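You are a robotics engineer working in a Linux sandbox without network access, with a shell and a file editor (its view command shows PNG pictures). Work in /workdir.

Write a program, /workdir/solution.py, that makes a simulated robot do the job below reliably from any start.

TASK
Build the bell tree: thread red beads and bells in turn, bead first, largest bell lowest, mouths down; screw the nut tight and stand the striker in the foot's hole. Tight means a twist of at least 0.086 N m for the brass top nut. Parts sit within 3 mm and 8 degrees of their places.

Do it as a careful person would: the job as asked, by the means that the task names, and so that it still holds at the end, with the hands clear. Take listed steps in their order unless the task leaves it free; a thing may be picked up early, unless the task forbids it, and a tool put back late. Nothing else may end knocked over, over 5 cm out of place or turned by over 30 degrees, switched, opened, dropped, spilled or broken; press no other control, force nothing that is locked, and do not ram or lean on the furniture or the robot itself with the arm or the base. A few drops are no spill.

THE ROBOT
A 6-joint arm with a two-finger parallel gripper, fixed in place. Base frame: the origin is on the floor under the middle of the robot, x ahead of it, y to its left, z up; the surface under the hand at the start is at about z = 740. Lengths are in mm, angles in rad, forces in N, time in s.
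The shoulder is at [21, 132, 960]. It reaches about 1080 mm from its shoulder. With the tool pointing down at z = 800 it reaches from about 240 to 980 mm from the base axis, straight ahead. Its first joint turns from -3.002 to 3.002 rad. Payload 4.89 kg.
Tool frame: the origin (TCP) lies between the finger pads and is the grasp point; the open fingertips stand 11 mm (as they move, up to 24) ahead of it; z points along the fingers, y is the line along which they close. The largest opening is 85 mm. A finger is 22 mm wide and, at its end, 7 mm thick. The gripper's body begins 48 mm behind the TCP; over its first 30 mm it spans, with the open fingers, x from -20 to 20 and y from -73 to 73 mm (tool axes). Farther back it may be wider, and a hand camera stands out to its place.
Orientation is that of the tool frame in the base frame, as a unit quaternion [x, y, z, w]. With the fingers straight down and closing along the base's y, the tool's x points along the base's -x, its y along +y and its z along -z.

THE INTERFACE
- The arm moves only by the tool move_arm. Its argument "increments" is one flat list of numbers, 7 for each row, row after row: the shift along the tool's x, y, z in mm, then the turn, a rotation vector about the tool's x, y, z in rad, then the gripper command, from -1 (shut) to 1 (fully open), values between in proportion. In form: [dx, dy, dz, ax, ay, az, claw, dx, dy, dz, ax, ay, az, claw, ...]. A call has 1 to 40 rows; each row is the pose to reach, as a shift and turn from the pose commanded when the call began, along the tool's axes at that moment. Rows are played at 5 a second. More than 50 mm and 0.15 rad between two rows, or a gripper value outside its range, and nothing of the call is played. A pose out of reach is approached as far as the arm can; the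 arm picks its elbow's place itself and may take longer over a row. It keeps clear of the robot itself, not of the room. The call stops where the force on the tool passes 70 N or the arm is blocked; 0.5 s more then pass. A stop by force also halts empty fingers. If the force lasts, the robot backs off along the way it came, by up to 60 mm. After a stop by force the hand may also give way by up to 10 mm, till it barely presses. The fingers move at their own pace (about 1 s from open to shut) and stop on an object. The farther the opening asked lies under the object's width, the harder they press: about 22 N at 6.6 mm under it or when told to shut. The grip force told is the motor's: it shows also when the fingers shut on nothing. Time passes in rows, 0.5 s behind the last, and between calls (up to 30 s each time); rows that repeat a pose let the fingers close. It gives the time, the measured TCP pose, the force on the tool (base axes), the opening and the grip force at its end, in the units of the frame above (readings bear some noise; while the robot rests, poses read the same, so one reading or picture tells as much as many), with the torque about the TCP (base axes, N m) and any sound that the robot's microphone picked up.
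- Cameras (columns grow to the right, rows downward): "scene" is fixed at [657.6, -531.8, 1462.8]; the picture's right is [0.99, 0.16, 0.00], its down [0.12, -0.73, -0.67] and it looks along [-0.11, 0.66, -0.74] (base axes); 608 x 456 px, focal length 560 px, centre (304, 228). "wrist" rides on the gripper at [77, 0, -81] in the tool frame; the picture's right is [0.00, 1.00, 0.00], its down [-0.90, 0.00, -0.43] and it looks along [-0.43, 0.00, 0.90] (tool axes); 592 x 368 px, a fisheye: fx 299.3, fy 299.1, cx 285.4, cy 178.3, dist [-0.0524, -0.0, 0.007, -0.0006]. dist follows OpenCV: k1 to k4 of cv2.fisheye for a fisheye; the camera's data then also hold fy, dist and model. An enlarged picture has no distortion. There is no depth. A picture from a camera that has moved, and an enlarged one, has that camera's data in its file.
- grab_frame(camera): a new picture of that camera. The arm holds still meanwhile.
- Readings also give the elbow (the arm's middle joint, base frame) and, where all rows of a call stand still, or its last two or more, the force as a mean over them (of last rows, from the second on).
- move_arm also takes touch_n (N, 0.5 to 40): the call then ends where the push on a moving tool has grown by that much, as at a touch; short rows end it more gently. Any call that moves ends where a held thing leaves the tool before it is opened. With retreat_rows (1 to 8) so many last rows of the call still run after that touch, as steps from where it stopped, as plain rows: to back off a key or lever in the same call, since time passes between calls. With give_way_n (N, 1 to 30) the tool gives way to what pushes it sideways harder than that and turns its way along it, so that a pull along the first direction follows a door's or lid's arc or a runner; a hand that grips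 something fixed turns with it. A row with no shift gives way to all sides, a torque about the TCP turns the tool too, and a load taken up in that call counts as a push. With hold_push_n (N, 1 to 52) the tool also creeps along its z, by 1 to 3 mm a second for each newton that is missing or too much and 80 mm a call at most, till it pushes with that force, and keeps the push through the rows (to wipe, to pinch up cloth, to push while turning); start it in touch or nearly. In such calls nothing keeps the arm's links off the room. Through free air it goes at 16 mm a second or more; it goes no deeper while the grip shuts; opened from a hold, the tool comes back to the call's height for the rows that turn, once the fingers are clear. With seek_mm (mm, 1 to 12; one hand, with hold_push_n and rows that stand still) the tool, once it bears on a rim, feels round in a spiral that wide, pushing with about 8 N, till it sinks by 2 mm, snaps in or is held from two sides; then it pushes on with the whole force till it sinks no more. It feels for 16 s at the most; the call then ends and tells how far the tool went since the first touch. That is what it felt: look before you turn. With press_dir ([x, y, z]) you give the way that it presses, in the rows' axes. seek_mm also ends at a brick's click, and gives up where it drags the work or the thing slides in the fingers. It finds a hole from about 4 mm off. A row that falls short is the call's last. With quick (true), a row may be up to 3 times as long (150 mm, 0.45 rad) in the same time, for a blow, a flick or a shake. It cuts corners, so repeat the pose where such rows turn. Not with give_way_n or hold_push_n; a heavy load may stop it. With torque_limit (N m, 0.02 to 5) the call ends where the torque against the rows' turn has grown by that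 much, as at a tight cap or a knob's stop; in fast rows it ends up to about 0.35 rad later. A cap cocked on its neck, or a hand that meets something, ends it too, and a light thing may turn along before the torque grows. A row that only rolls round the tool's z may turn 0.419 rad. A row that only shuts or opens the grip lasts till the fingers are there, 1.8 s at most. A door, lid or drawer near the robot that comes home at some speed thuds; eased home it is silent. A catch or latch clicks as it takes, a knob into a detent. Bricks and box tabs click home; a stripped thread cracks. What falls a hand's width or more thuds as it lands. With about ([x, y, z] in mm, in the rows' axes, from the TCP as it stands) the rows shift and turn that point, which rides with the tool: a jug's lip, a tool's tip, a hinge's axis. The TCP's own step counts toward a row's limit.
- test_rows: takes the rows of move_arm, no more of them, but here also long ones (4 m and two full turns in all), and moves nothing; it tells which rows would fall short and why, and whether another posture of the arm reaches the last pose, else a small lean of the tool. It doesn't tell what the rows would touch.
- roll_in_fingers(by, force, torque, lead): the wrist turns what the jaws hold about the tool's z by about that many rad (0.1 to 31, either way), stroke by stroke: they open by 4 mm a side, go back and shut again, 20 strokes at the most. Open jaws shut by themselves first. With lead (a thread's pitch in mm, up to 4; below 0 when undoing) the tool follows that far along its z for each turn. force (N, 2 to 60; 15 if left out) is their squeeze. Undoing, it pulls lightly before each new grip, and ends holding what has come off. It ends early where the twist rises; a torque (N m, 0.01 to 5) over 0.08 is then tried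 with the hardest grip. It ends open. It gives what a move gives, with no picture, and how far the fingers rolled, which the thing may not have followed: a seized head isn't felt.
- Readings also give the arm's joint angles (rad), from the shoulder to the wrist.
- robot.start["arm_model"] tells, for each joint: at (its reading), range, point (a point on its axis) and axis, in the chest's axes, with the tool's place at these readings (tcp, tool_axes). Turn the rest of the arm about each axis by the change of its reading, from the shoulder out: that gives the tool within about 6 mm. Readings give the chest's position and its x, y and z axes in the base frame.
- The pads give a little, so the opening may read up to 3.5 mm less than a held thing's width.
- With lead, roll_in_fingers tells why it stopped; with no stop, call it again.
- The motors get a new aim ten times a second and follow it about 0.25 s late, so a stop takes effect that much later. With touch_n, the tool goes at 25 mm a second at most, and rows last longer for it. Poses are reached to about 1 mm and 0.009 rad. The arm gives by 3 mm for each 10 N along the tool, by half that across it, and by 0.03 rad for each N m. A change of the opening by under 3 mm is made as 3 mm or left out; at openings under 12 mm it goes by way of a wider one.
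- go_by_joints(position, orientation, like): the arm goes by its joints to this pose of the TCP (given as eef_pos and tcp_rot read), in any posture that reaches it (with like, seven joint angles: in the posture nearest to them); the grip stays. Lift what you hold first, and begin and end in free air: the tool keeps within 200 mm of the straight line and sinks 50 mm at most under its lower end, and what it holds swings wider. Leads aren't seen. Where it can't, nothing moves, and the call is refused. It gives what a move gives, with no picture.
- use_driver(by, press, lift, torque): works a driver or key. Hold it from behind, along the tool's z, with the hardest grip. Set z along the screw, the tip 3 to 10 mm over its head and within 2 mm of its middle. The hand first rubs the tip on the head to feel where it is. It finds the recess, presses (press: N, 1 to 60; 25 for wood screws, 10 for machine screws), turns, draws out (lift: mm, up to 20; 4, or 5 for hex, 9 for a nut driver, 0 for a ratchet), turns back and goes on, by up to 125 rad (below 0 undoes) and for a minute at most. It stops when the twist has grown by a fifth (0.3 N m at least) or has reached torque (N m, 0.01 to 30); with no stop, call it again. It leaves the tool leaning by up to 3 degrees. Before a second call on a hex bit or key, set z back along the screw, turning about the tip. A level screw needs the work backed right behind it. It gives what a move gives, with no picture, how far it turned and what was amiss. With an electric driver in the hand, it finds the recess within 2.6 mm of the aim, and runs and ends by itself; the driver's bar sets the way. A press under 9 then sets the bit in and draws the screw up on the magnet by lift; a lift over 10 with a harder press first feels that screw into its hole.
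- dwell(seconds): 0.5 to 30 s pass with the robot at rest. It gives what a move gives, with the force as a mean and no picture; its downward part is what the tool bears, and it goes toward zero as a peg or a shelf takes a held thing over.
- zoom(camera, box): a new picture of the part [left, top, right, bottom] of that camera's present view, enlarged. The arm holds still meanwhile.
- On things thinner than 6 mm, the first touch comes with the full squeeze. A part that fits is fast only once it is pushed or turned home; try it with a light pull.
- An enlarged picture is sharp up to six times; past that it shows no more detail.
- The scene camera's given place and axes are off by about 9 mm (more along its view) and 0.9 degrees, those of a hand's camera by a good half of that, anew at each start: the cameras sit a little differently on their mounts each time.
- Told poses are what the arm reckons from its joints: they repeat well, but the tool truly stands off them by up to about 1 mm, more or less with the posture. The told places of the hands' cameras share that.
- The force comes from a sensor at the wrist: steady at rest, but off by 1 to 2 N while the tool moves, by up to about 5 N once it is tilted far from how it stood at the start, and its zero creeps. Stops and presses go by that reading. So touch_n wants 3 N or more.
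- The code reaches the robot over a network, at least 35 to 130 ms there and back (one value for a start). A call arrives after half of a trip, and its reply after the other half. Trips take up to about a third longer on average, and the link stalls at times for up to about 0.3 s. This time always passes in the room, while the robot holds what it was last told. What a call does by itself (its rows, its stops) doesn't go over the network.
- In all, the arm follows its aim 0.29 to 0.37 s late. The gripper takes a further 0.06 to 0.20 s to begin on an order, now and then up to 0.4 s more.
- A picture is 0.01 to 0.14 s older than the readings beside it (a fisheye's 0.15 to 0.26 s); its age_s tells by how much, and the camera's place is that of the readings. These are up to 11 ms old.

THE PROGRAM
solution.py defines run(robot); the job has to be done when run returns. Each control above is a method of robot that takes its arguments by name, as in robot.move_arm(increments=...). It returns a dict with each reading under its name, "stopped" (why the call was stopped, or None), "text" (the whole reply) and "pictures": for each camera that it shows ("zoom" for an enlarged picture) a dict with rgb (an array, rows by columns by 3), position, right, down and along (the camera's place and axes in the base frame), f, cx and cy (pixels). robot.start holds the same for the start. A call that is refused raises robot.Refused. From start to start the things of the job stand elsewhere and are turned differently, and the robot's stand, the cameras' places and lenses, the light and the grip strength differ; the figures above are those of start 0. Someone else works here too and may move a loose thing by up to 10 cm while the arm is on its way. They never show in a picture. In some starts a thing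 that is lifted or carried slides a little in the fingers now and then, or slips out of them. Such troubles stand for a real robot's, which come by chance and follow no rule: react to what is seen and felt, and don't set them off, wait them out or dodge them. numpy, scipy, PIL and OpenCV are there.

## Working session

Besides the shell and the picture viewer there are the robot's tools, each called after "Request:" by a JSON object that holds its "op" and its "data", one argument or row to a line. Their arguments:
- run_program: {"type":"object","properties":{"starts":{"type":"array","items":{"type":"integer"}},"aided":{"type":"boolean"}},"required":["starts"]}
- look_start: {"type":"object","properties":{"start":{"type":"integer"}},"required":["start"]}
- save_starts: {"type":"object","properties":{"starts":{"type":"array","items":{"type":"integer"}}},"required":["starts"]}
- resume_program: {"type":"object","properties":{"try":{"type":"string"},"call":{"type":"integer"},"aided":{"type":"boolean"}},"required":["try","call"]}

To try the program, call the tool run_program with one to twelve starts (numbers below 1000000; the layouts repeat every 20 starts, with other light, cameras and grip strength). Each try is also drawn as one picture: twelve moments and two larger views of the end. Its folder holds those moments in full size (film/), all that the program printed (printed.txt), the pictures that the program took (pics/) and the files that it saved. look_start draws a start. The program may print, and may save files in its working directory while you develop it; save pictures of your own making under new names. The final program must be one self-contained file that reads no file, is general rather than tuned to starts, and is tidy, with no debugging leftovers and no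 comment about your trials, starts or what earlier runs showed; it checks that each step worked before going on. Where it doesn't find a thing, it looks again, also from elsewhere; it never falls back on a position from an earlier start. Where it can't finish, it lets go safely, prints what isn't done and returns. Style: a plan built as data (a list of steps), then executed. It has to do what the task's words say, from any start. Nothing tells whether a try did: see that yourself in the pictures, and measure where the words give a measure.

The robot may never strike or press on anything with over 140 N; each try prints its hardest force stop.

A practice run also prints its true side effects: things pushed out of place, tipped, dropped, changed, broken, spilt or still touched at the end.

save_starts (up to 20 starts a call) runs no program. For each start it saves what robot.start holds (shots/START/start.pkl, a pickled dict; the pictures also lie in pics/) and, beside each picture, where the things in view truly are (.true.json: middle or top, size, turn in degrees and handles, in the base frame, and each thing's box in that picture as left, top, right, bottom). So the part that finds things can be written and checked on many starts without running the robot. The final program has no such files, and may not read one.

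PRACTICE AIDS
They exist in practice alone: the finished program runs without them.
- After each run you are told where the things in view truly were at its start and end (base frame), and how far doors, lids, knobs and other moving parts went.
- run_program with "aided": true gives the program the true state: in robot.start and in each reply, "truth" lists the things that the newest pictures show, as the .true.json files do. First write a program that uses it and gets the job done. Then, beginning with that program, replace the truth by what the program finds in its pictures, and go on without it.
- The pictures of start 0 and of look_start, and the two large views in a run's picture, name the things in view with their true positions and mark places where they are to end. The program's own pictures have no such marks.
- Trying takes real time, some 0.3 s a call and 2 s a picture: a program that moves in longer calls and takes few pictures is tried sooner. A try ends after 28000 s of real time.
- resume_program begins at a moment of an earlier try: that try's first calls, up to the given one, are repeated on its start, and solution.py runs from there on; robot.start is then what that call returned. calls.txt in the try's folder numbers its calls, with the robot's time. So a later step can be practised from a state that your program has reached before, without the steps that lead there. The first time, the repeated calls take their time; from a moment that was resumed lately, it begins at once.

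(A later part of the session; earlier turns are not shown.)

View /workdir/m.png

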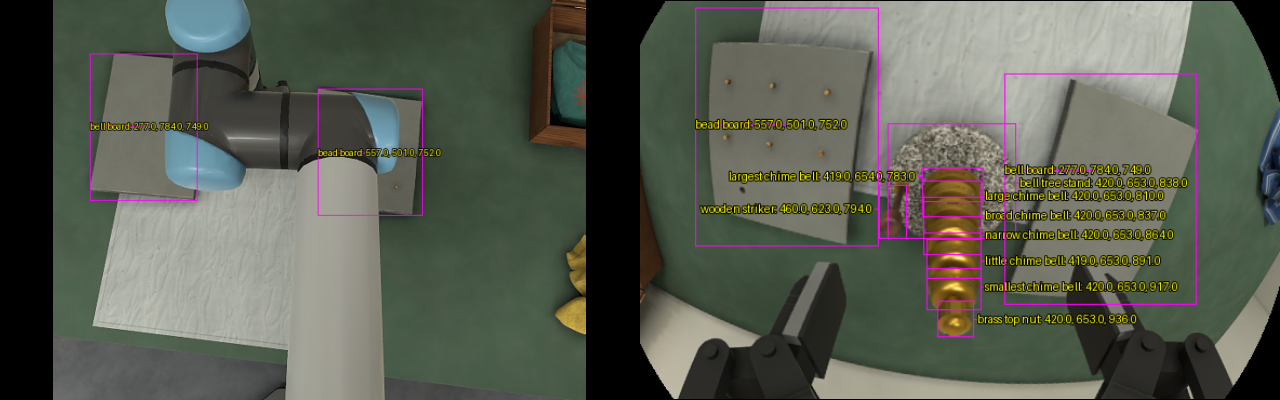

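Request:
{"op": "run_program", "data": {
  "starts": [112,113,114,115,116,117,118,119,120,121,122,123]
}}

```text
start 112: the program ran to its end; ended at 767 s after 496 calls; force stops 0; side effects: none; picture: runs/032_start112/film.png
truly, at the start (base frame, mm): bell tree stand middle [745.0, -43.0, 838.0], turned -85.0 degrees; red spacer bead middle [699.0, -173.0, 768.0], turned -92.0 degrees; largest chime bell middle [718.0, 205.0, 768.0], turned -82.0 degrees; red spacer bead middle [697.0, -238.0, 768.0], turned -92.0 degrees; large chime bell middle [818.0, 129.0, 768.0], turned -82.0 degrees; red spacer bead middle [694.0, -303.0, 768.0], turned -92.0 degrees; broad chime bell middle [644.0, 103.0, 768.0], turned -82.0 degrees; red spacer bead middle [635.0, -170.0, 768.0], turned -92.0 degrees; narrow chime bell middle [805.0, 218.0, 768.0], turned -82.0 degrees; red spacer bead middle [632.0, -235.0, 768.0], turned -92.0 degrees; little chime bell middle [631.0, 192.0, 768.0], turned -82.0 degrees; red spacer bead middle [629.0, -300.0, 768.0], turned -92.0 degrees; smallest chime bell middle [731.0, 116.0, 768.0], turned -82.0 degrees; wooden striker middle [763.0, -286.0, 791.0], turned -92.0 degrees; brass top nut middle [767.0, -196.0, 767.0], turned -92.0 degrees; bead board middle [697.0, -238.0, 752.0], turned -92.0 degrees
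truly, at the end (base frame, mm): bell tree stand middle [745.0, -43.0, 838.0], turned -85.0 degrees; largest chime bell middle [746.0, -43.0, 783.0], turned -93.0 degrees; large chime bell middle [746.0, -43.0, 810.0], turned -92.0 degrees; broad chime bell middle [745.0, -43.0, 837.0], turned -89.0 degrees; narrow chime bell middle [745.0, -43.0, 864.0], turned -88.0 degrees; little chime bell middle [745.0, -43.0, 891.0], turned -85.0 degrees; smallest chime bell middle [745.0, -43.0, 917.0], turned -86.0 degrees; wooden striker middle [749.0, -93.0, 794.0], turned 5.0 degrees; brass top nut middle [745.0, -43.0, 936.0], turned -129.0 degrees; bead board middle [697.0, -238.0, 752.0], turned -92.0 degrees; bell board middle [725.0, 161.0, 749.0], turned -82.0 degrees
While trying to thread the broad bell: the broad bell slipped out of the fingers.
While trying to thread the broad bell: the broad bell slipped out of the fingers.
The bell tree is built.

start 113: the program ran to its end; ended at 992 s after 662 calls; force stops 0; side effects: none; picture: runs/032_start113/film.png
truly, at the start (base frame, mm): bell tree stand middle [650.0, 65.0, 838.0], turned -91.0 degrees; red spacer bead middle [648.0, -75.0, 768.0], turned -90.0 degrees; largest chime bell middle [668.0, 308.0, 768.0], turned -84.0 degrees; red spacer bead middle [648.0, -140.0, 768.0], turned -90.0 degrees; large chime bell middle [766.0, 229.0, 768.0], turned -84.0 degrees; red spacer bead middle [648.0, -205.0, 768.0], turned -90.0 degrees; broad chime bell middle [591.0, 209.0, 768.0], turned -84.0 degrees; red spacer bead middle [583.0, -75.0, 768.0], turned -90.0 degrees; narrow chime bell middle [756.0, 318.0, 768.0], turned -84.0 degrees; red spacer bead middle [583.0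, -140.0, 768.0], turned -90.0 degrees; little chime bell middle [581.0, 298.0, 768.0], turned -84.0 degrees; red spacer bead middle [583.0, -205.0, 768.0], turned -90.0 degrees; smallest chime bell middle [678.0, 219.0, 768.0], turned -84.0 degrees; wooden striker middle [716.0, -185.0, 791.0], turned -90.0 degrees; brass top nut middle [716.0, -95.0, 767.0], turned -90.0 degrees; bead board middle [648.0, -140.0, 752.0], turned -90.0 degrees
truly, at the end (base frame, mm): bell tree stand middle [650.0, 65.0, 838.0], turned -91.0 degrees; largest chime bell middle [651.0, 65.0, 783.0], turned -84.0 degrees; large chime bell middle [650.0, 65.0, 810.0], turned -85.0 degrees; broad chime bell middle [651.0, 65.0, 837.0], turned -85.0 degrees; narrow chime bell middle [650.0, 65.0, 864.0], turned -84.0 degrees; little chime bell middle [650.0, 65.0, 891.0], turned -86.0 degrees; smallest chime bell middle [650.0, 65.0, 917.0], turned -83.0 degrees; wooden striker middle [620.0, -24.0, 758.0], turned -41.0 degrees; brass top nut middle [650.0, 65.0, 936.0], turned -138.0 degrees; bead board middle [648.0, -138.0, 752.0], turned -90.0 degrees; bell board middle [673.0, 263.0, 749.0], turned -84.0 degrees
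While trying to thread the narrow bell: the narrow bell slipped out of the fingers.
While trying to stand the striker in the foot's hole: the striker slipped out of the fingers.
While trying to stand the striker in the foot's hole: the fingers met something.
While trying to stand the striker in the foot's hole: the fingers met something.
While trying to stand the striker in the foot's hole: the fingers met something.
While trying to stand the striker in the foot's hole: the fingers met something.
While trying to stand the striker in the foot's hole: the fingers met something.
While trying to stand the striker in the foot's hole: the fingers met something.
While trying to stand the striker in the foot's hole: the fingers met something.
Not done: stand the striker in the foot's hole; draw the hand clear.

start 114: the program ran to its end; ended at 730 s after 460 calls; force stops 0; side effects: none; picture: runs/032_start114/film.png
truly, at the start (base frame, mm): bell tree stand middle [691.0, 97.0, 838.0], turned -87.0 degrees; red spacer bead middle [695.0, -38.0, 768.0], turned -92.0 degrees; largest chime bell middle [719.0, 344.0, 768.0], turned -92.0 degrees; red spacer bead middle [692.0, -103.0, 768.0], turned -92.0 degrees; large chime bell middle [804.0, 251.0, 768.0], turned -92.0 degrees; red spacer bead middle [690.0, -168.0, 768.0], turned -92.0 degrees; broad chime bell middle [628.0, 258.0, 768.0], turned -92.0 degrees; red spacer bead middle [630.0, -36.0, 768.0], turned -92.0 degrees; narrow chime bell middle [807.0, 341.0, 768.0], turned -92.0 degrees; red spacer bead middle [627.0, -101.0, 768.0], turned -92.0 degrees; little chime bell middle [632.0, 348.0, 768.0], turned -92.0 degrees; red spacer bead middle [625.0, -166.0, 768.0],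 turned -92.0 degrees; smallest chime bell middle [716.0, 254.0, 768.0], turned -92.0 degrees; wooden striker middle [759.0, -151.0, 791.0], turned -92.0 degrees; brass top nut middle [762.0, -61.0, 767.0], turned -92.0 degrees; bell board middle [718.0, 299.0, 749.0], turned -92.0 degrees
truly, at the end (base frame, mm): bell tree stand middle [691.0, 97.0, 838.0], turned -87.0 degrees; largest chime bell middle [691.0, 97.0, 783.0], turned -94.0 degrees; large chime bell middle [691.0, 96.0, 810.0], turned -92.0 degrees; broad chime bell middle [691.0, 96.0, 837.0], turned -92.0 degrees; narrow chime bell middle [691.0, 97.0, 864.0], turned -93.0 degrees; little chime bell middle [691.0, 96.0, 891.0], turned -94.0 degrees; smallest chime bell middle [690.0, 96.0, 917.0], turned -95.0 degrees; wooden striker middle [694.0, 47.0, 794.0], turned -7.0 degrees; brass top nut middle [691.0, 97.0, 936.0], turned -136.0 degrees; bead board middle [692.0, -103.0, 752.0], turned -92.0 degrees; bell board middle [718.0, 299.0, 749.0], turned -92.0 degrees
The bell tree is built.

start 115: the program ran to its end; ended at 724 s after 463 calls; force stops 0; side effects: none; picture: runs/032_start115/film.png
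truly, at the start (base frame, mm): bell tree stand middle [760.0, 11.0, 838.0], turned -83.0 degrees; red spacer bead middle [741.0, -143.0, 768.0], turned -90.0 degrees; largest chime bell middle [758.0, 250.0, 768.0], turned -90.0 degrees; red spacer bead middle [741.0, -208.0, 768.0], turned -90.0 degrees; large chime bell middle [846.0, 160.0, 768.0], turned -90.0 degrees; red spacer bead middle [741.0, -273.0, 768.0], turned -90.0 degrees; broad chime bell middle [670.0, 160.0, 768.0], turned -90.0 degrees; red spacer bead middle [676.0, -143.0, 768.0], turned -90.0 degrees; narrow chime bell middle [846.0, 250.0, 768.0], turned -90.0 degrees; red spacer bead middle [676.0, -208.0, 768.0], turned -90.0 degrees; little chime bell middle [670.0, 250.0, 768.0], turned -90.0 degrees; red spacer bead middle [676.0, -273.0, 768.0], turned -90.0 degrees; smallest chime bell middle [758.0, 160.0, 768.0], turned -90.0 degrees; wooden striker middle [809.0, -253.0, 791.0], turned -90.0 degrees; brass top nut middle [809.0, -163.0, 767.0], turned -90.0 degrees; bead board middle [741.0, -208.0, 752.0], turned -90.0 degrees
truly, at the end (base frame, mm): bell tree stand middle [760.0, 11.0, 838.0], turned -83.0 degrees; largest chime bell middle [760.0, 11.0, 783.0], turned -91.0 degrees; large chime bell middle [760.0, 12.0, 810.0], turned -93.0 degrees; broad chime bell middle [760.0, 11.0, 837.0], turned -92.0 degrees; narrow chime bell middle [759.0, 11.0, 864.0], turned -93.0 degrees; little chime bell middle [759.0, 11.0, 891.0], turned -94.0 degrees; smallest chime bell middle [759.0, 11.0, 917.0], turned -92.0 degrees; wooden striker middle [766.0, -39.0, 794.0], turned 7.0 degrees; brass top nut middle [760.0, 11.0, 936.0], turned -131.0 degrees; bell board middle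 [758.0, 205.0, 749.0], turned -90.0 degrees; bead board middle [741.0, -208.0, 752.0], turned -90.0 degrees
The bell tree is built.

start 116: the program ran to its end; ended at 765 s after 477 calls; force stops 0; side effects: none; picture: runs/032_start116/film.png
truly, at the start (base frame, mm): bell tree stand middle [688.0, 14.0, 838.0], turned -94.0 degrees; red spacer bead middle [687.0, -122.0, 768.0], turned -87.0 degrees; largest chime bell middle [697.0, 248.0, 768.0], turned -93.0 degrees; red spacer bead middle [690.0, -187.0, 768.0], turned -87.0 degrees; large chime bell middle [780.0, 153.0, 768.0], turned -93.0 degrees; red spacer bead middle [694.0, -252.0, 768.0], turned -87.0 degrees; broad chime bell middle [604.0, 163.0, 768.0], turned -93.0 degrees; red spacer bead middle [622.0, -126.0, 768.0], turned -87.0 degrees; narrow chime bell middle [785.0, 243.0, 768.0], turned -93.0 degrees; red spacer bead middle [625.0, -191.0, 768.0], turned -87.0 degrees; little chime bell middle [610.0, 253.0, 768.0], turned -93.0 degrees; red spacer bead middle [629.0, -256.0, 768.0], turned -87.0 degrees; smallest chime bell middle [692.0, 158.0, 768.0], turned -93.0 degrees; wooden striker middle [760.0, -229.0, 791.0], turned -87.0 degrees; brass top nut middle [756.0, -139.0, 767.0], turned -87.0 degrees; bead board middle [690.0, -187.0, 752.0], turned -87.0 degrees
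truly, at the end (base frame, mm): bell tree stand middle [688.0, 14.0, 838.0], turned -95.0 degrees; largest chime bell middle [688.0, 14.0, 783.0], turned -97.0 degrees; large chime bell middle [688.0, 14.0, 810.0], turned -98.0 degrees; broad chime bell middle [688.0, 14.0, 837.0], turned -97.0 degrees; narrow chime bell middle [688.0, 14.0, 864.0], turned -97.0 degrees; little chime bell middle [688.0, 14.0, 891.0], turned -99.0 degrees; smallest chime bell middle [688.0, 14.0, 917.0], turned -97.0 degrees; wooden striker middle [684.0, -35.0, 794.0], turned 12.0 degrees; brass top nut middle [688.0, 14.0, 936.0], turned -123.0 degrees; bell board middle [695.0, 203.0, 749.0], turned -93.0 degrees; bead board middle [690.0, -187.0, 752.0], turned -87.0 degrees
While trying to thread the little bell: the little bell slipped out of the fingers.
The bell tree is built.

start 117: the program ran to its end; ended at 737 s after 473 calls; force stops 0; side effects: none; picture: runs/032_start117/film.png
truly, at the start (base frame, mm): bell tree stand middle [694.0, 122.0, 838.0], turned -91.0 degrees; red spacer bead middle [707.0, -30.0, 768.0], turned -95.0 degrees; largest chime bell middle [718.0, 355.0, 768.0], turned -92.0 degrees; red spacer bead middle [701.0, -94.0, 768.0], turned -95.0 degrees; large chime bell middle [803.0, 262.0, 768.0], turned -92.0 degrees; red spacer bead middle [695.0, -159.0, 768.0], turned -95.0 degrees; broad chime bell middle [627.0, 269.0, 768.0], turned -92.0 degrees; red spacer bead middle [642.0, -24.0, 768.0], turned -95.0 degrees; narrow chime bell middle [806.0, 352.0, 768.0], turned -92.0 degrees; red spacer bead middle [636.0, -89.0, 768.0], turned -95.0 degrees; little chime bell middle [630.0, 359.0, 768.0],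 turned -92.0 degrees; red spacer bead middle [630.0, -153.0, 768.0], turned -95.0 degrees; smallest chime bell middle [715.0, 265.0, 768.0], turned -92.0 degrees; wooden striker middle [764.0, -146.0, 791.0], turned -95.0 degrees; brass top nut middle [773.0, -56.0, 767.0], turned -95.0 degrees; bell board middle [717.0, 310.0, 749.0], turned -92.0 degrees
truly, at the end (base frame, mm): bell tree stand middle [693.0, 122.0, 838.0], turned -91.0 degrees; largest chime bell middle [694.0, 122.0, 783.0], turned -87.0 degrees; large chime bell middle [694.0, 122.0, 810.0], turned -88.0 degrees; broad chime bell middle [693.0, 122.0, 837.0], turned -89.0 degrees; narrow chime bell middle [693.0, 122.0, 864.0], turned -91.0 degrees; little chime bell middle [693.0, 122.0, 891.0], turned -94.0 degrees; smallest chime bell middle [693.0, 122.0, 917.0], turned -94.0 degrees; wooden striker middle [693.0, 72.0, 794.0], turned -15.0 degrees; brass top nut middle [693.0, 122.0, 936.0], turned -135.0 degrees; bead board middle [701.0, -95.0, 752.0], turned -95.0 degrees; bell board middle [717.0, 310.0, 749.0], turned -92.0 degrees
While trying to thread the largest bell: a move was stopped in row 2: the held thing left the tool; the commanded pose is now the measured one.
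The bell tree is built.

start 118: the program ran to its end; ended at 718 s after 462 calls; force stops 0; side effects: none; picture: runs/032_start118/film.png
truly, at the start (base frame, mm): bell tree stand middle [694.0, 20.0, 838.0], turned -83.0 degrees; red spacer bead middle [698.0, -125.0, 768.0], turned -90.0 degrees; largest chime bell middle [708.0, 250.0, 768.0], turned -90.0 degrees; red spacer bead middle [698.0, -190.0, 768.0], turned -90.0 degrees; large chime bell middle [796.0, 160.0, 768.0], turned -90.0 degrees; red spacer bead middle [698.0, -255.0, 768.0], turned -90.0 degrees; broad chime bell middle [620.0, 160.0, 768.0], turned -90.0 degrees; red spacer bead middle [633.0, -125.0, 768.0], turned -90.0 degrees; narrow chime bell middle [796.0, 250.0, 768.0], turned -90.0 degrees; red spacer bead middle [633.0, -190.0, 768.0], turned -90.0 degrees; little chime bell middle [620.0, 250.0, 768.0], turned -90.0 degrees; red spacer bead middle [633.0, -255.0, 768.0], turned -90.0 degrees; smallest chime bell middle [708.0, 160.0, 768.0], turned -90.0 degrees; wooden striker middle [766.0, -235.0, 791.0], turned -90.0 degrees; brass top nut middle [766.0, -145.0, 767.0], turned -90.0 degrees; bell board middle [708.0, 205.0, 749.0], turned -90.0 degrees
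truly, at the end (base frame, mm): bell tree stand middle [694.0, 20.0, 838.0], turned -84.0 degrees; largest chime bell middle [694.0, 20.0, 783.0], turned -93.0 degrees; large chime bell middle [693.0, 20.0, 810.0], turned -94.0 degrees; broad chime bell middle [694.0, 20.0, 837.0], turned -93.0 degrees; narrow chime bell middle [693.0, 20.0, 864.0], turned -93.0 degrees; little chime bell middle [694.0, 20.0, 891.0], turned -93.0 degrees; smallest chime bell middle [694.0, 20.0, 917.0], turned -94.0 degrees; wooden striker middle [700.0, -30.0, 794.0], turned 2.0 degrees; brass top nut middle [694.0, 20.0, 936.0], turned -133.0 degrees; bell board middle [708.0, 205.0, 749.0], turned -90.0 degrees; bead board middle [698.0, -190.0, 752.0], turned -90.0 degrees
The bell tree is built.

start 119: the program ran to its end; ended at 790 s after 525 calls; force stops 0; side effects: none; picture: runs/032_start119/film.png
truly, at the start (base frame, mm): bell tree stand middle [579.0, 62.0, 838.0], turned -81.0 degrees; red spacer bead middle [598.0, -75.0, 768.0], turned -90.0 degrees; largest chime bell middle [608.0, 300.0, 768.0], turned -90.0 degrees; red spacer bead middle [598.0, -140.0, 768.0], turned -90.0 degrees; large chime bell middle [696.0, 210.0, 768.0], turned -90.0 degrees; red spacer bead middle [598.0, -205.0, 768.0], turned -90.0 degrees; broad chime bell middle [520.0, 210.0, 768.0], turned -90.0 degrees; red spacer bead middle [533.0, -75.0, 768.0], turned -90.0 degrees; narrow chime bell middle [696.0, 300.0, 768.0], turned -90.0 degrees; red spacer bead middle [533.0, -140.0, 768.0], turned -90.0 degrees; little chime bell middle [520.0, 300.0, 768.0], turned -90.0 degrees; red spacer bead middle [533.0, -205.0, 768.0], turned -90.0 degrees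; smallest chime bell middle [608.0, 210.0, 768.0], turned -90.0 degrees; wooden striker middle [666.0, -185.0, 791.0], turned -90.0 degrees; brass top nut middle [666.0, -95.0, 767.0], turned -90.0 degrees; bead board middle [598.0, -140.0, 752.0], turned -90.0 degrees
truly, at the end (base frame, mm): bell tree stand middle [579.0, 62.0, 838.0], turned -81.0 degrees; largest chime bell middle [579.0, 63.0, 783.0], turned -96.0 degrees; large chime bell middle [579.0, 62.0, 810.0], turned -108.0 degrees; broad chime bell middle [579.0, 62.0, 837.0], turned -94.0 degrees; narrow chime bell middle [579.0, 62.0, 864.0], turned -95.0 degrees; little chime bell middle [579.0, 62.0, 891.0], turned -94.0 degrees; smallest chime bell middle [579.0, 62.0, 917.0], turned -95.0 degrees; wooden striker middle [587.0, 12.0, 794.0], turned 2.0 degrees; brass top nut middle [579.0, 62.0, 936.0], turned -136.0 degrees; bead board middle [598.0, -140.0, 752.0], turned -90.0 degrees; bell board middle [608.0, 255.0, 749.0], turned -90.0 degrees
While trying to thread the largest bell: the largest bell slipped out of the fingers.
While trying to thread the large bell: the large bell slipped out of the fingers.
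The bell tree is built.

start 120: the program ran to its end; ended at 742 s after 452 calls; force stops 0; side effects: none; picture: runs/032_start120/film.png
truly, at the start (base frame, mm): bell tree stand middle [744.0, 72.0, 838.0], turned -94.0 degrees; red spacer bead middle [698.0, -75.0, 768.0], turned -90.0 degrees; largest chime bell middle [708.0, 300.0, 768.0], turned -90.0 degrees; red spacer bead middle [698.0, -140.0, 768.0], turned -90.0 degrees; large chime bell middle [796.0, 210.0, 768.0], turned -90.0 degrees; red spacer bead middle [698.0, -205.0, 768.0], turned -90.0 degrees; broad chime bell middle [620.0, 210.0, 768.0], turned -90.0 degrees; red spacer bead middle [633.0, -75.0, 768.0], turned -90.0 degrees; narrow chime bell middle [796.0, 300.0, 768.0], turned -90.0 degrees; red spacer bead middle [633.0, -140.0, 768.0], turned -90.0 degrees; little chime bell middle [620.0, 300.0, 768.0], turned -90.0 degrees; red spacer bead middle [633.0, -205.0, 768.0], turned -90.0 degrees; smallest chime bell middle [708.0, 210.0, 768.0], turned -90.0 degrees; wooden striker middle [766.0, -185.0, 791.0], turned -90.0 degrees; brass top nut middle [766.0, -95.0, 767.0], turned -90.0 degrees; bell board middle [708.0, 255.0, 749.0], turned -90.0 degrees
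truly, at the end (base frame, mm): bell tree stand middle [744.0, 72.0, 838.0], turned -94.0 degrees; largest chime bell middle [744.0, 72.0, 783.0], turned -95.0 degrees; large chime bell middle [744.0, 72.0, 810.0], turned -97.0 degrees; broad chime bell middle [744.0, 72.0, 837.0], turned -97.0 degrees; narrow chime bell middle [744.0, 72.0, 864.0], turned -97.0 degrees; little chime bell middle [744.0, 72.0, 891.0], turned -97.0 degrees; smallest chime bell middle [744.0, 71.0, 917.0], turned -99.0 degrees; wooden striker middle [742.0, 23.0, 794.0], turned -10.0 degrees; brass top nut middle [744.0, 72.0, 936.0], turned 52.0 degrees; bell board middle [708.0, 255.0, 749.0], turned -90.0 degrees; bead board middle [698.0, -140.0, 752.0], turned -90.0 degrees
The bell tree is built.

start 121: the program ran to its end; ended at 730 s after 454 calls; force stops 0; side effects: none; picture: runs/032_start121/film.png
truly, at the start (base frame, mm): bell tree stand middle [571.0, 8.0, 838.0], turned -97.0 degrees; red spacer bead middle [598.0, -125.0, 768.0], turned -90.0 degrees; largest chime bell middle [589.0, 260.0, 768.0], turned -81.0 degrees; red spacer bead middle [598.0, -190.0, 768.0], turned -90.0 degrees; large chime bell middle [690.0, 184.0, 768.0], turned -81.0 degrees; red spacer bead middle [598.0, -255.0, 768.0], turned -90.0 degrees; broad chime bell middle [516.0, 158.0, 768.0], turned -81.0 degrees; red spacer bead middle [533.0, -125.0, 768.0], turned -90.0 degrees; narrow chime bell middle [676.0, 273.0, 768.0], turned -81.0 degrees; red spacer bead middle [533.0, -190.0, 768.0], turned -90.0 degrees; little chime bell middle [502.0, 247.0, 768.0], turned -81.0 degrees; red spacer bead middle [533.0, -255.0, 768.0], turned -90.0 degrees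; smallest chime bell middle [603.0, 171.0, 768.0], turned -81.0 degrees; wooden striker middle [666.0, -235.0, 791.0], turned -90.0 degrees; brass top nut middle [666.0, -145.0, 767.0], turned -90.0 degrees; bead board middle [598.0, -190.0, 752.0], turned -90.0 degrees
truly, at the end (base frame, mm): bell tree stand middle [571.0, 8.0, 838.0], turned -97.0 degrees; largest chime bell middle [571.0, 9.0, 783.0], turned -80.0 degrees; large chime bell middle [571.0, 8.0, 810.0], turned -80.0 degrees; broad chime bell middle [571.0, 8.0, 837.0], turned -82.0 degrees; narrow chime bell middle [571.0, 8.0, 864.0], turned -84.0 degrees; little chime bell middle [571.0, 9.0, 891.0], turned -85.0 degrees; smallest chime bell middle [571.0, 8.0, 917.0], turned -85.0 degrees; wooden striker middle [565.0, -42.0, 794.0], turned 8.0 degrees; brass top nut middle [571.0, 8.0, 936.0], turned -124.0 degrees; bead board middle [598.0, -190.0, 752.0], turned -90.0 degrees; bell board middle [596.0, 215.0, 749.0], turned -81.0 degrees
The bell tree is built.

start 122: the program ran to its end; ended at 703 s after 450 calls; force stops 0; side effects: none; picture: runs/032_start122/film.png
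truly, at the start (base frame, mm): bell tree stand middle [734.0, -42.0, 838.0], turned -97.0 degrees; red spacer bead middle [748.0, -175.0, 768.0], turned -90.0 degrees; largest chime bell middle [761.0, 196.0, 768.0], turned -94.0 degrees; red spacer bead middle [748.0, -240.0, 768.0], turned -90.0 degrees; large chime bell middle [843.0, 101.0, 768.0], turned -94.0 degrees; red spacer bead middle [748.0, -305.0, 768.0], turned -90.0 degrees; broad chime bell middle [667.0, 112.0, 768.0], turned -94.0 degrees; red spacer bead middle [683.0, -175.0, 768.0], turned -90.0 degrees; narrow chime bell middle [849.0, 190.0, 768.0], turned -94.0 degrees; red spacer bead middle [683.0, -240.0, 768.0], turned -90.0 degrees; little chime bell middle [673.0, 202.0, 768.0], turned -94.0 degrees; red spacer bead middle [683.0, -305.0, 768.0], turned -90.0 degrees; smallest chime bell middle [755.0, 106.0, 768.0], turned -94.0 degrees; wooden striker middle [816.0, -285.0, 791.0], turned -90.0 degrees; brass top nut middle [816.0, -195.0, 767.0], turned -90.0 degrees; yellow baby t-shirt middle [536.0, -707.0, 772.0], its own corners (two of the hem, then the upper outer ends) [[501.0, -651.0, 742.0], [515.0, -691.0, 742.0], [487.0, -786.0, 744.0], [629.0, -670.0, 741.0]], the middle of its top edge [582.0, -786.0, 749.0], 25% lying open
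truly, at the end (base frame, mm): bell tree stand middle [734.0, -42.0, 838.0], turned -97.0 degrees; largest chime bell middle [735.0, -42.0, 783.0], turned -94.0 degrees; large chime bell middle [734.0, -42.0, 810.0], turned -96.0 degrees; broad chime bell middle [734.0, -42.0, 837.0], turned -96.0 degrees; narrow chime bell middle [734.0, -42.0, 864.0], turned -96.0 degrees; little chime bell middle [734.0, -42.0, 891.0], turned -96.0 degrees; smallest chime bell middle [734.0, -42.0, 917.0], turned -97.0 degrees; wooden striker middle [728.0, -91.0, 794.0], turned -4.0 degrees; brass top nut middle [734.0, -42.0, 936.0], turned -126.0 degrees; bell board middle [758.0, 151.0, 749.0], turned -94.0 degrees; bead board middle [748.0, -240.0, 752.0], turned -90.0 degrees
The bell tree is built.

start 123: the program ran to its end; ended at 800 s after 524 calls; force stops 0; side effects: none; picture: runs/032_start123/film.png
truly, at the start (base frame, mm): bell tree stand middle [676.0, -2.0, 838.0], turned -90.0 degrees; red spacer bead middle [698.0, -125.0, 768.0], turned -90.0 degrees; largest chime bell middle [735.0, 246.0, 768.0], turned -95.0 degrees; red spacer bead middle [698.0, -190.0, 768.0], turned -90.0 degrees; large chime bell middle [814.0, 148.0, 768.0], turned -95.0 degrees; red spacer bead middle [698.0, -255.0, 768.0], turned -90.0 degrees; broad chime bell middle [639.0, 164.0, 768.0], turned -95.0 degrees; red spacer bead middle [633.0, -125.0, 768.0], turned -90.0 degrees; narrow chime bell middle [823.0, 238.0, 768.0], turned -95.0 degrees; red spacer bead middle [633.0, -190.0, 768.0], turned -90.0 degrees; little chime bell middle [648.0, 254.0, 768.0], turned -95.0 degrees; red spacer bead middle [633.0, -255.0, 768.0], turned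 -90.0 degrees; smallest chime bell middle [727.0, 156.0, 768.0], turned -95.0 degrees; wooden striker middle [766.0, -235.0, 791.0], turned -90.0 degrees; brass top nut middle [766.0, -145.0, 767.0], turned -90.0 degrees; bead board middle [698.0, -190.0, 752.0], turned -90.0 degrees
truly, at the end (base frame, mm): bell tree stand middle [675.0, -2.0, 838.0], turned -90.0 degrees; largest chime bell middle [676.0, -2.0, 783.0], turned -100.0 degrees; large chime bell middle [675.0, -2.0, 810.0], turned -101.0 degrees; broad chime bell middle [676.0, -2.0, 837.0], turned -102.0 degrees; narrow chime bell middle [676.0, -2.0, 864.0], turned -100.0 degrees; little chime bell middle [675.0, -2.0, 891.0], turned -101.0 degrees; smallest chime bell middle [675.0, -2.0, 917.0], turned -99.0 degrees; wooden striker middle [675.0, -52.0, 794.0], turned 2.0 degrees; brass top nut middle [675.0, -2.0, 936.0], turned -127.0 degrees; bead board middle [698.0, -189.0, 752.0], turned -90.0 degrees; bell board middle [731.0, 201.0, 749.0], turned -95.0 degrees
While trying to thread the broad bell: the broad bell slipped out of the fingers.
While trying to thread the little bell: the little bell slipped out of the fingers.
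While trying to thread the little bell: the little bell slipped out of the fingers.
The bell tree is built.
```

View /workdir/runs/032_start113/film.png

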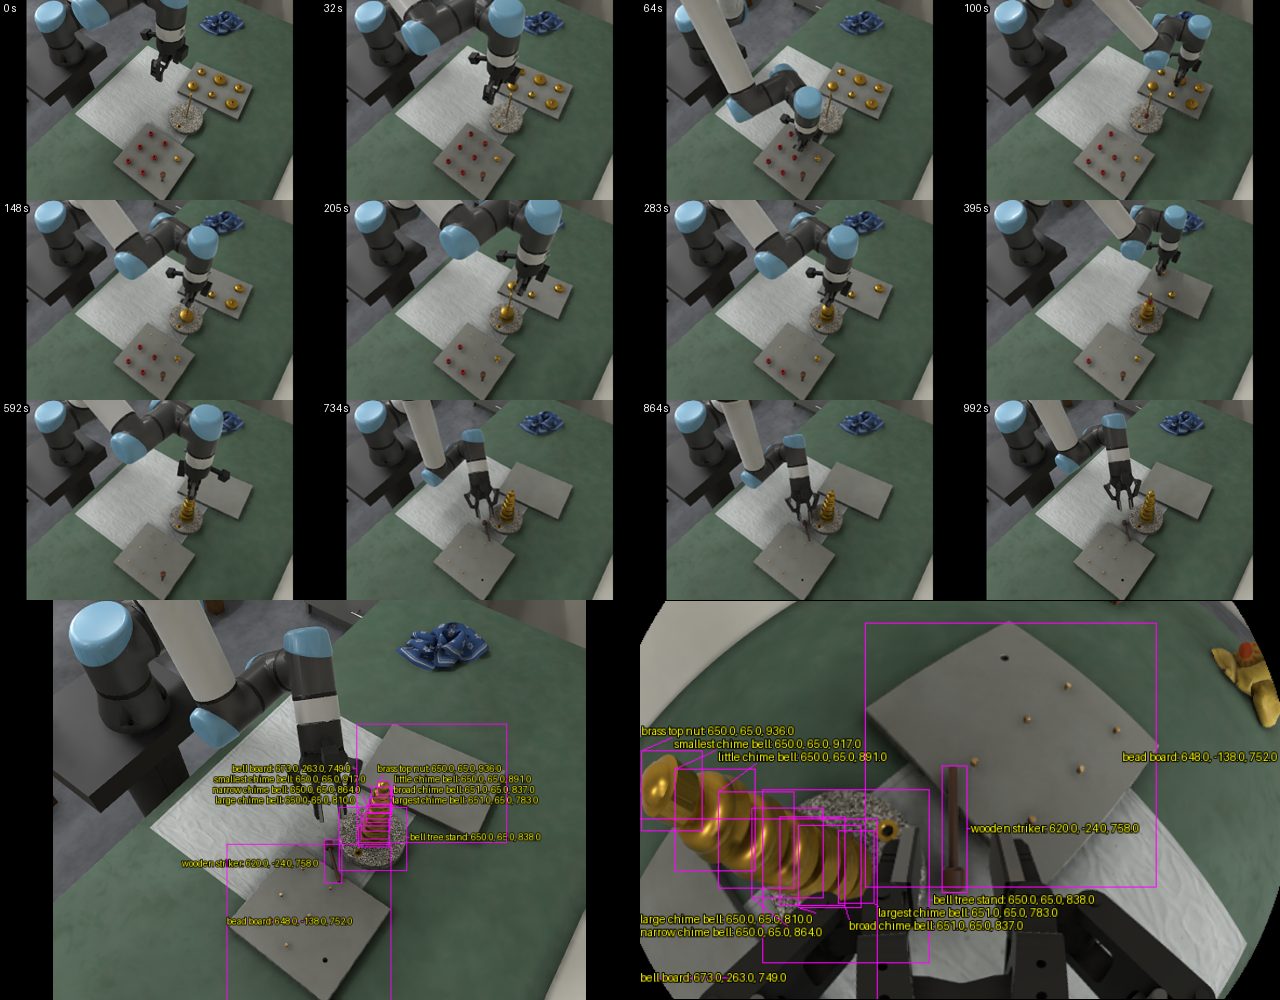

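```bash
cd /workdir; ls runs/032_start113/pics | tail -70 | grep png | tr '\n' ' '; sed -n '440,560p' runs/032_start113/calls.txt | awk '{printf "%s:%s:%s  ", $1,$2,substr($4,1,4)}'; cat src/y_scen.py
```

```text
572_zoom.png 573_zoom.png 576_zoom.png 579_zoom.png 582_zoom.png 585_zoom.png 588_zoom.png 602_zoom.png 603_zoom.png 606_zoom.png 609_zoom.png 612_zoom.png 615_zoom.png 618_zoom.png 632_zoom.png 633_zoom.png 636_zoom.png 639_zoom.png 642_zoom.png 645_zoom.png 648_zoom.png 662_zoom.png 663_zoom.png 666_zoom.png 669_zoom.png 672_zoom.png 675_zoom.png 678_zoom.png 692_zoom.png 693_zoom.png 696_zoom.png 699_zoom.png 702_zoom.png 705_zoom.png 708_zoom.png 440:677.7:dwel  441:677.8:zoom  442:679.7:move  443:681.3:move  444:682.4:dwel  445:682.4:zoom  446:683.7:move  447:684.8:dwel  448:684.8:zoom  449:685.7:move  450:686.8:dwel  451:686.8:zoom  452:688.5:move  453:690.4:move  454:691.4:move  455:692.7:move  456:695.8:move  457:696.9:dwel  458:698.1:move  459:699.0:move  460:702.2:move  461:703.2:dwel  462:703.3:zoom  463:704.9:move  464:705.9:dwel  465:706.0:zoom  466:706.1:zoom  467:707.4:move  468:708.5:dwel  469:708.5:zoom  470:710.0:move  471:711.1:dwel  472:711.1:zoom  473:712.6:move  474:713.7:dwel  475:713.7:zoom  476:715.2:move  477:716.2:dwel  478:716.3:zoom  479:717.8:move  480:718.8:dwel  481:718.9:zoom  482:725.1:move  483:725.9:move  484:728.3:move  485:734.3:move  486:736.4:move  487:737.4:dwel  488:738.6:move  489:739.7:move  490:741.9:move  491:742.8:move  492:747.4:move  493:748.5:dwel  494:748.5:zoom  495:748.7:zoom  496:750.0:move  497:751.1:dwel  498:751.2:zoom  499:752.7:move  500:753.8:dwel  501:753.8:zoom  502:755.4:move  503:756.5:dwel  504:756.5:zoom  505:758.0:move  506:759.1:dwel  507:759.1:zoom  508:760.6:move  509:761.7:dwel  510:761.7:zoom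  511:767.8:move  512:768.9:move  513:770.9:move  514:777.0:move  515:779.0:move  516:780.1:dwel  517:781.3:move  518:782.4:move  519:784.4:move  520:785.2:move  521:789.9:move  522:790.9:dwel  523:791.0:zoom  524:791.2:zoom  525:792.5:move  526:793.5:dwel  527:793.5:zoom  528:795.1:move  529:796.1:dwel  530:796.2:zoom  531:797.7:move  532:798.7:dwel  533:798.8:zoom  534:800.3:move  535:801.3:dwel  536:801.4:zoom  537:803.0:move  538:804.1:dwel  539:804.1:zoom  540:810.3:move  541:811.2:move  542:813.2:move  543:819.3:move  544:821.3:move  545:822.4:dwel  546:823.6:move  547:824.6:move  548:826.7:move  549:827.5:move  550:832.2:move  551:833.2:dwel  552:833.3:zoom  553:833.4:zoom  554:834.7:move  555:835.8:dwel  556:835.8:zoom  557:837.4:move  558:838.5:dwel  559:838.5:zoom  560:840.0:move  # notes (dev only)


# ---- development scenarios
_BOARDS = {432.5: (708, 255, -90), 609.5: (731, 201, -95), 446.8: (591, 304, -94), 521.8: (598, 156, -93), 446.0: (708, 205, -90), 435.2: (608, 255, -90)}
_SCEN = {
    432.5: [(5, 'flip'), (0, 'flip'), (3, 'flip'), (4, 'flip')],
    609.5: [(4, 'flip'), (2, 'flip'), (5, 'flip'), (6, 'drop')],
    446.8: [(1, 'flip'), (5, 'flip'), (3, 'drop'), (4, 'drop')],
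    521.8: [(0, 'foot'), (7, 'foot'), (7, 'drop'), (6, 'foot')],
    446.0: [(1, 'flip'), (7, 'drop'), (8, 'drop'), (2, 'edge')],
    435.2: [(0, 'drop'), (5, 'drop'), (2, 'drop'), (4, 'flip')],
}
def _inject(job, how, rng):
    arm = job.arm; kind = arm.held.kind
    DBG('INJECT', how, kind.name)
    ahead, left = heading(job.facing), heading(job.facing + np.pi / 2)
    hang = arm.held.base[2]
    if how == 'edge':
        x, y, a = _BOARDS[job.robot.start['eef_pos'][0]]
        out = heading(np.radians(a - 90)); side = heading(np.radians(a))
        p = np.array([x, y, 0]) + out * (135 + rng.uniform(4, 12)) + side * rng.uniform(-20, 20)
        job.travel(level(p, 758 + hang + 6), job.facing)
    elif how == 'table':
        job.travel(level(job.foot - 200 * ahead, 740 + hang + 6), job.facing)
    elif how == 'foot':
        job.travel(level(job.foot + 58 * heading(job.facing + rng.uniform(0.5, 2.5)), 766 + hang + 130), job.facing + 1.57)
    elif how in ('lay', 'flip', 'small', 'layfoot'):
        p = level(job.foot - 200 * ahead + rng.uniform(-60, 60) * left, 740)
        if how == 'layfoot': p = level(job.foot - 52 * ahead, 766)
        if how in ('flip', 'small') and rng.random() < 0.7: p = job.vacant[-1]
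        lean = -1.3 if how.startswith('lay') else -1.45
        options = []
        for yaw, merit in job.yaws(job.facing):
            place = p + 30 * UP
            c, r = arm.spheres(place, attitude(yaw, lean), 0)
            fall = max(765 - (c[:, 2] - r)[r > 20].min(), 0)
            options.append((-fall + rng.uniform(0, 3), place + fall * UP, yaw, lean))
        place, yaw, lean = job.best_pose(options, 60, job.taken)
        DBG('stage', place)
        job.travel(place + 60 * UP, yaw, lean); arm.go(place)
    else:
        s = rng.uniform(0.2, 0.75)
        job.travel(level(arm.goal + s * (job.foot - arm.goal), job.clear_z - 30), job.facing)
    held = arm.held
    arm.held = None; arm.grip(arm.width + 16)
    if how in ('lay', 'flip', 'small', 'layfoot'):
        arm.go(arm.goal + 60 * UP); arm.go(lean=0.0)
    arm.held = held
    job.parts = [p for p in job.parts if p.kind is not BEAD]
    raise Trouble('injected slip')
_pick = Job.pick
def _pick2(self, kind):
    global working_leans
    wl = working_leans
    if self.todo in ('flip', 'small'): working_leans = lambda kind: (-0.35, 0.3, 0.35)
    try: _pick(self, kind)
    finally: working_leans = wl
    if self.todo and self.todo != 'half':
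        how, self.todo = self.todo, None
        _inject(self, how, self.rng)
Job.pick = _pick2
def _take(self, kind):
    self.pick(kind); self.bring_to_rod(); self.recover(False)
def run(robot):
    job = Job(robot); job.rng = np.random.default_rng(int(robot.start['eef_pos'][0]) + _SEED)
    plan = make_plan(job); scen = _SCEN[robot.start['eef_pos'][0]]
    kinds = BELLS + [NUT, BEAD, STRIKER]
    steps = [(s, None) for s in plan[:3 if robot.start['eef_pos'][0] == 521.8 else 1]]
    for k, how in scen:
        if k == 0 and len(steps) > 2: k = 1
        steps.append((plan[-1] if k == 8 else Step('take ' + kinds[k].name, partial(_take, job, kinds[k])), how))
    for step, how in steps:
        DBG('=====', step.name); job.todo = how
        if not carry_out(job, step, 5):
            print('FAILED', step.name, how); DBG('FAILED')
_SEED = 1
```

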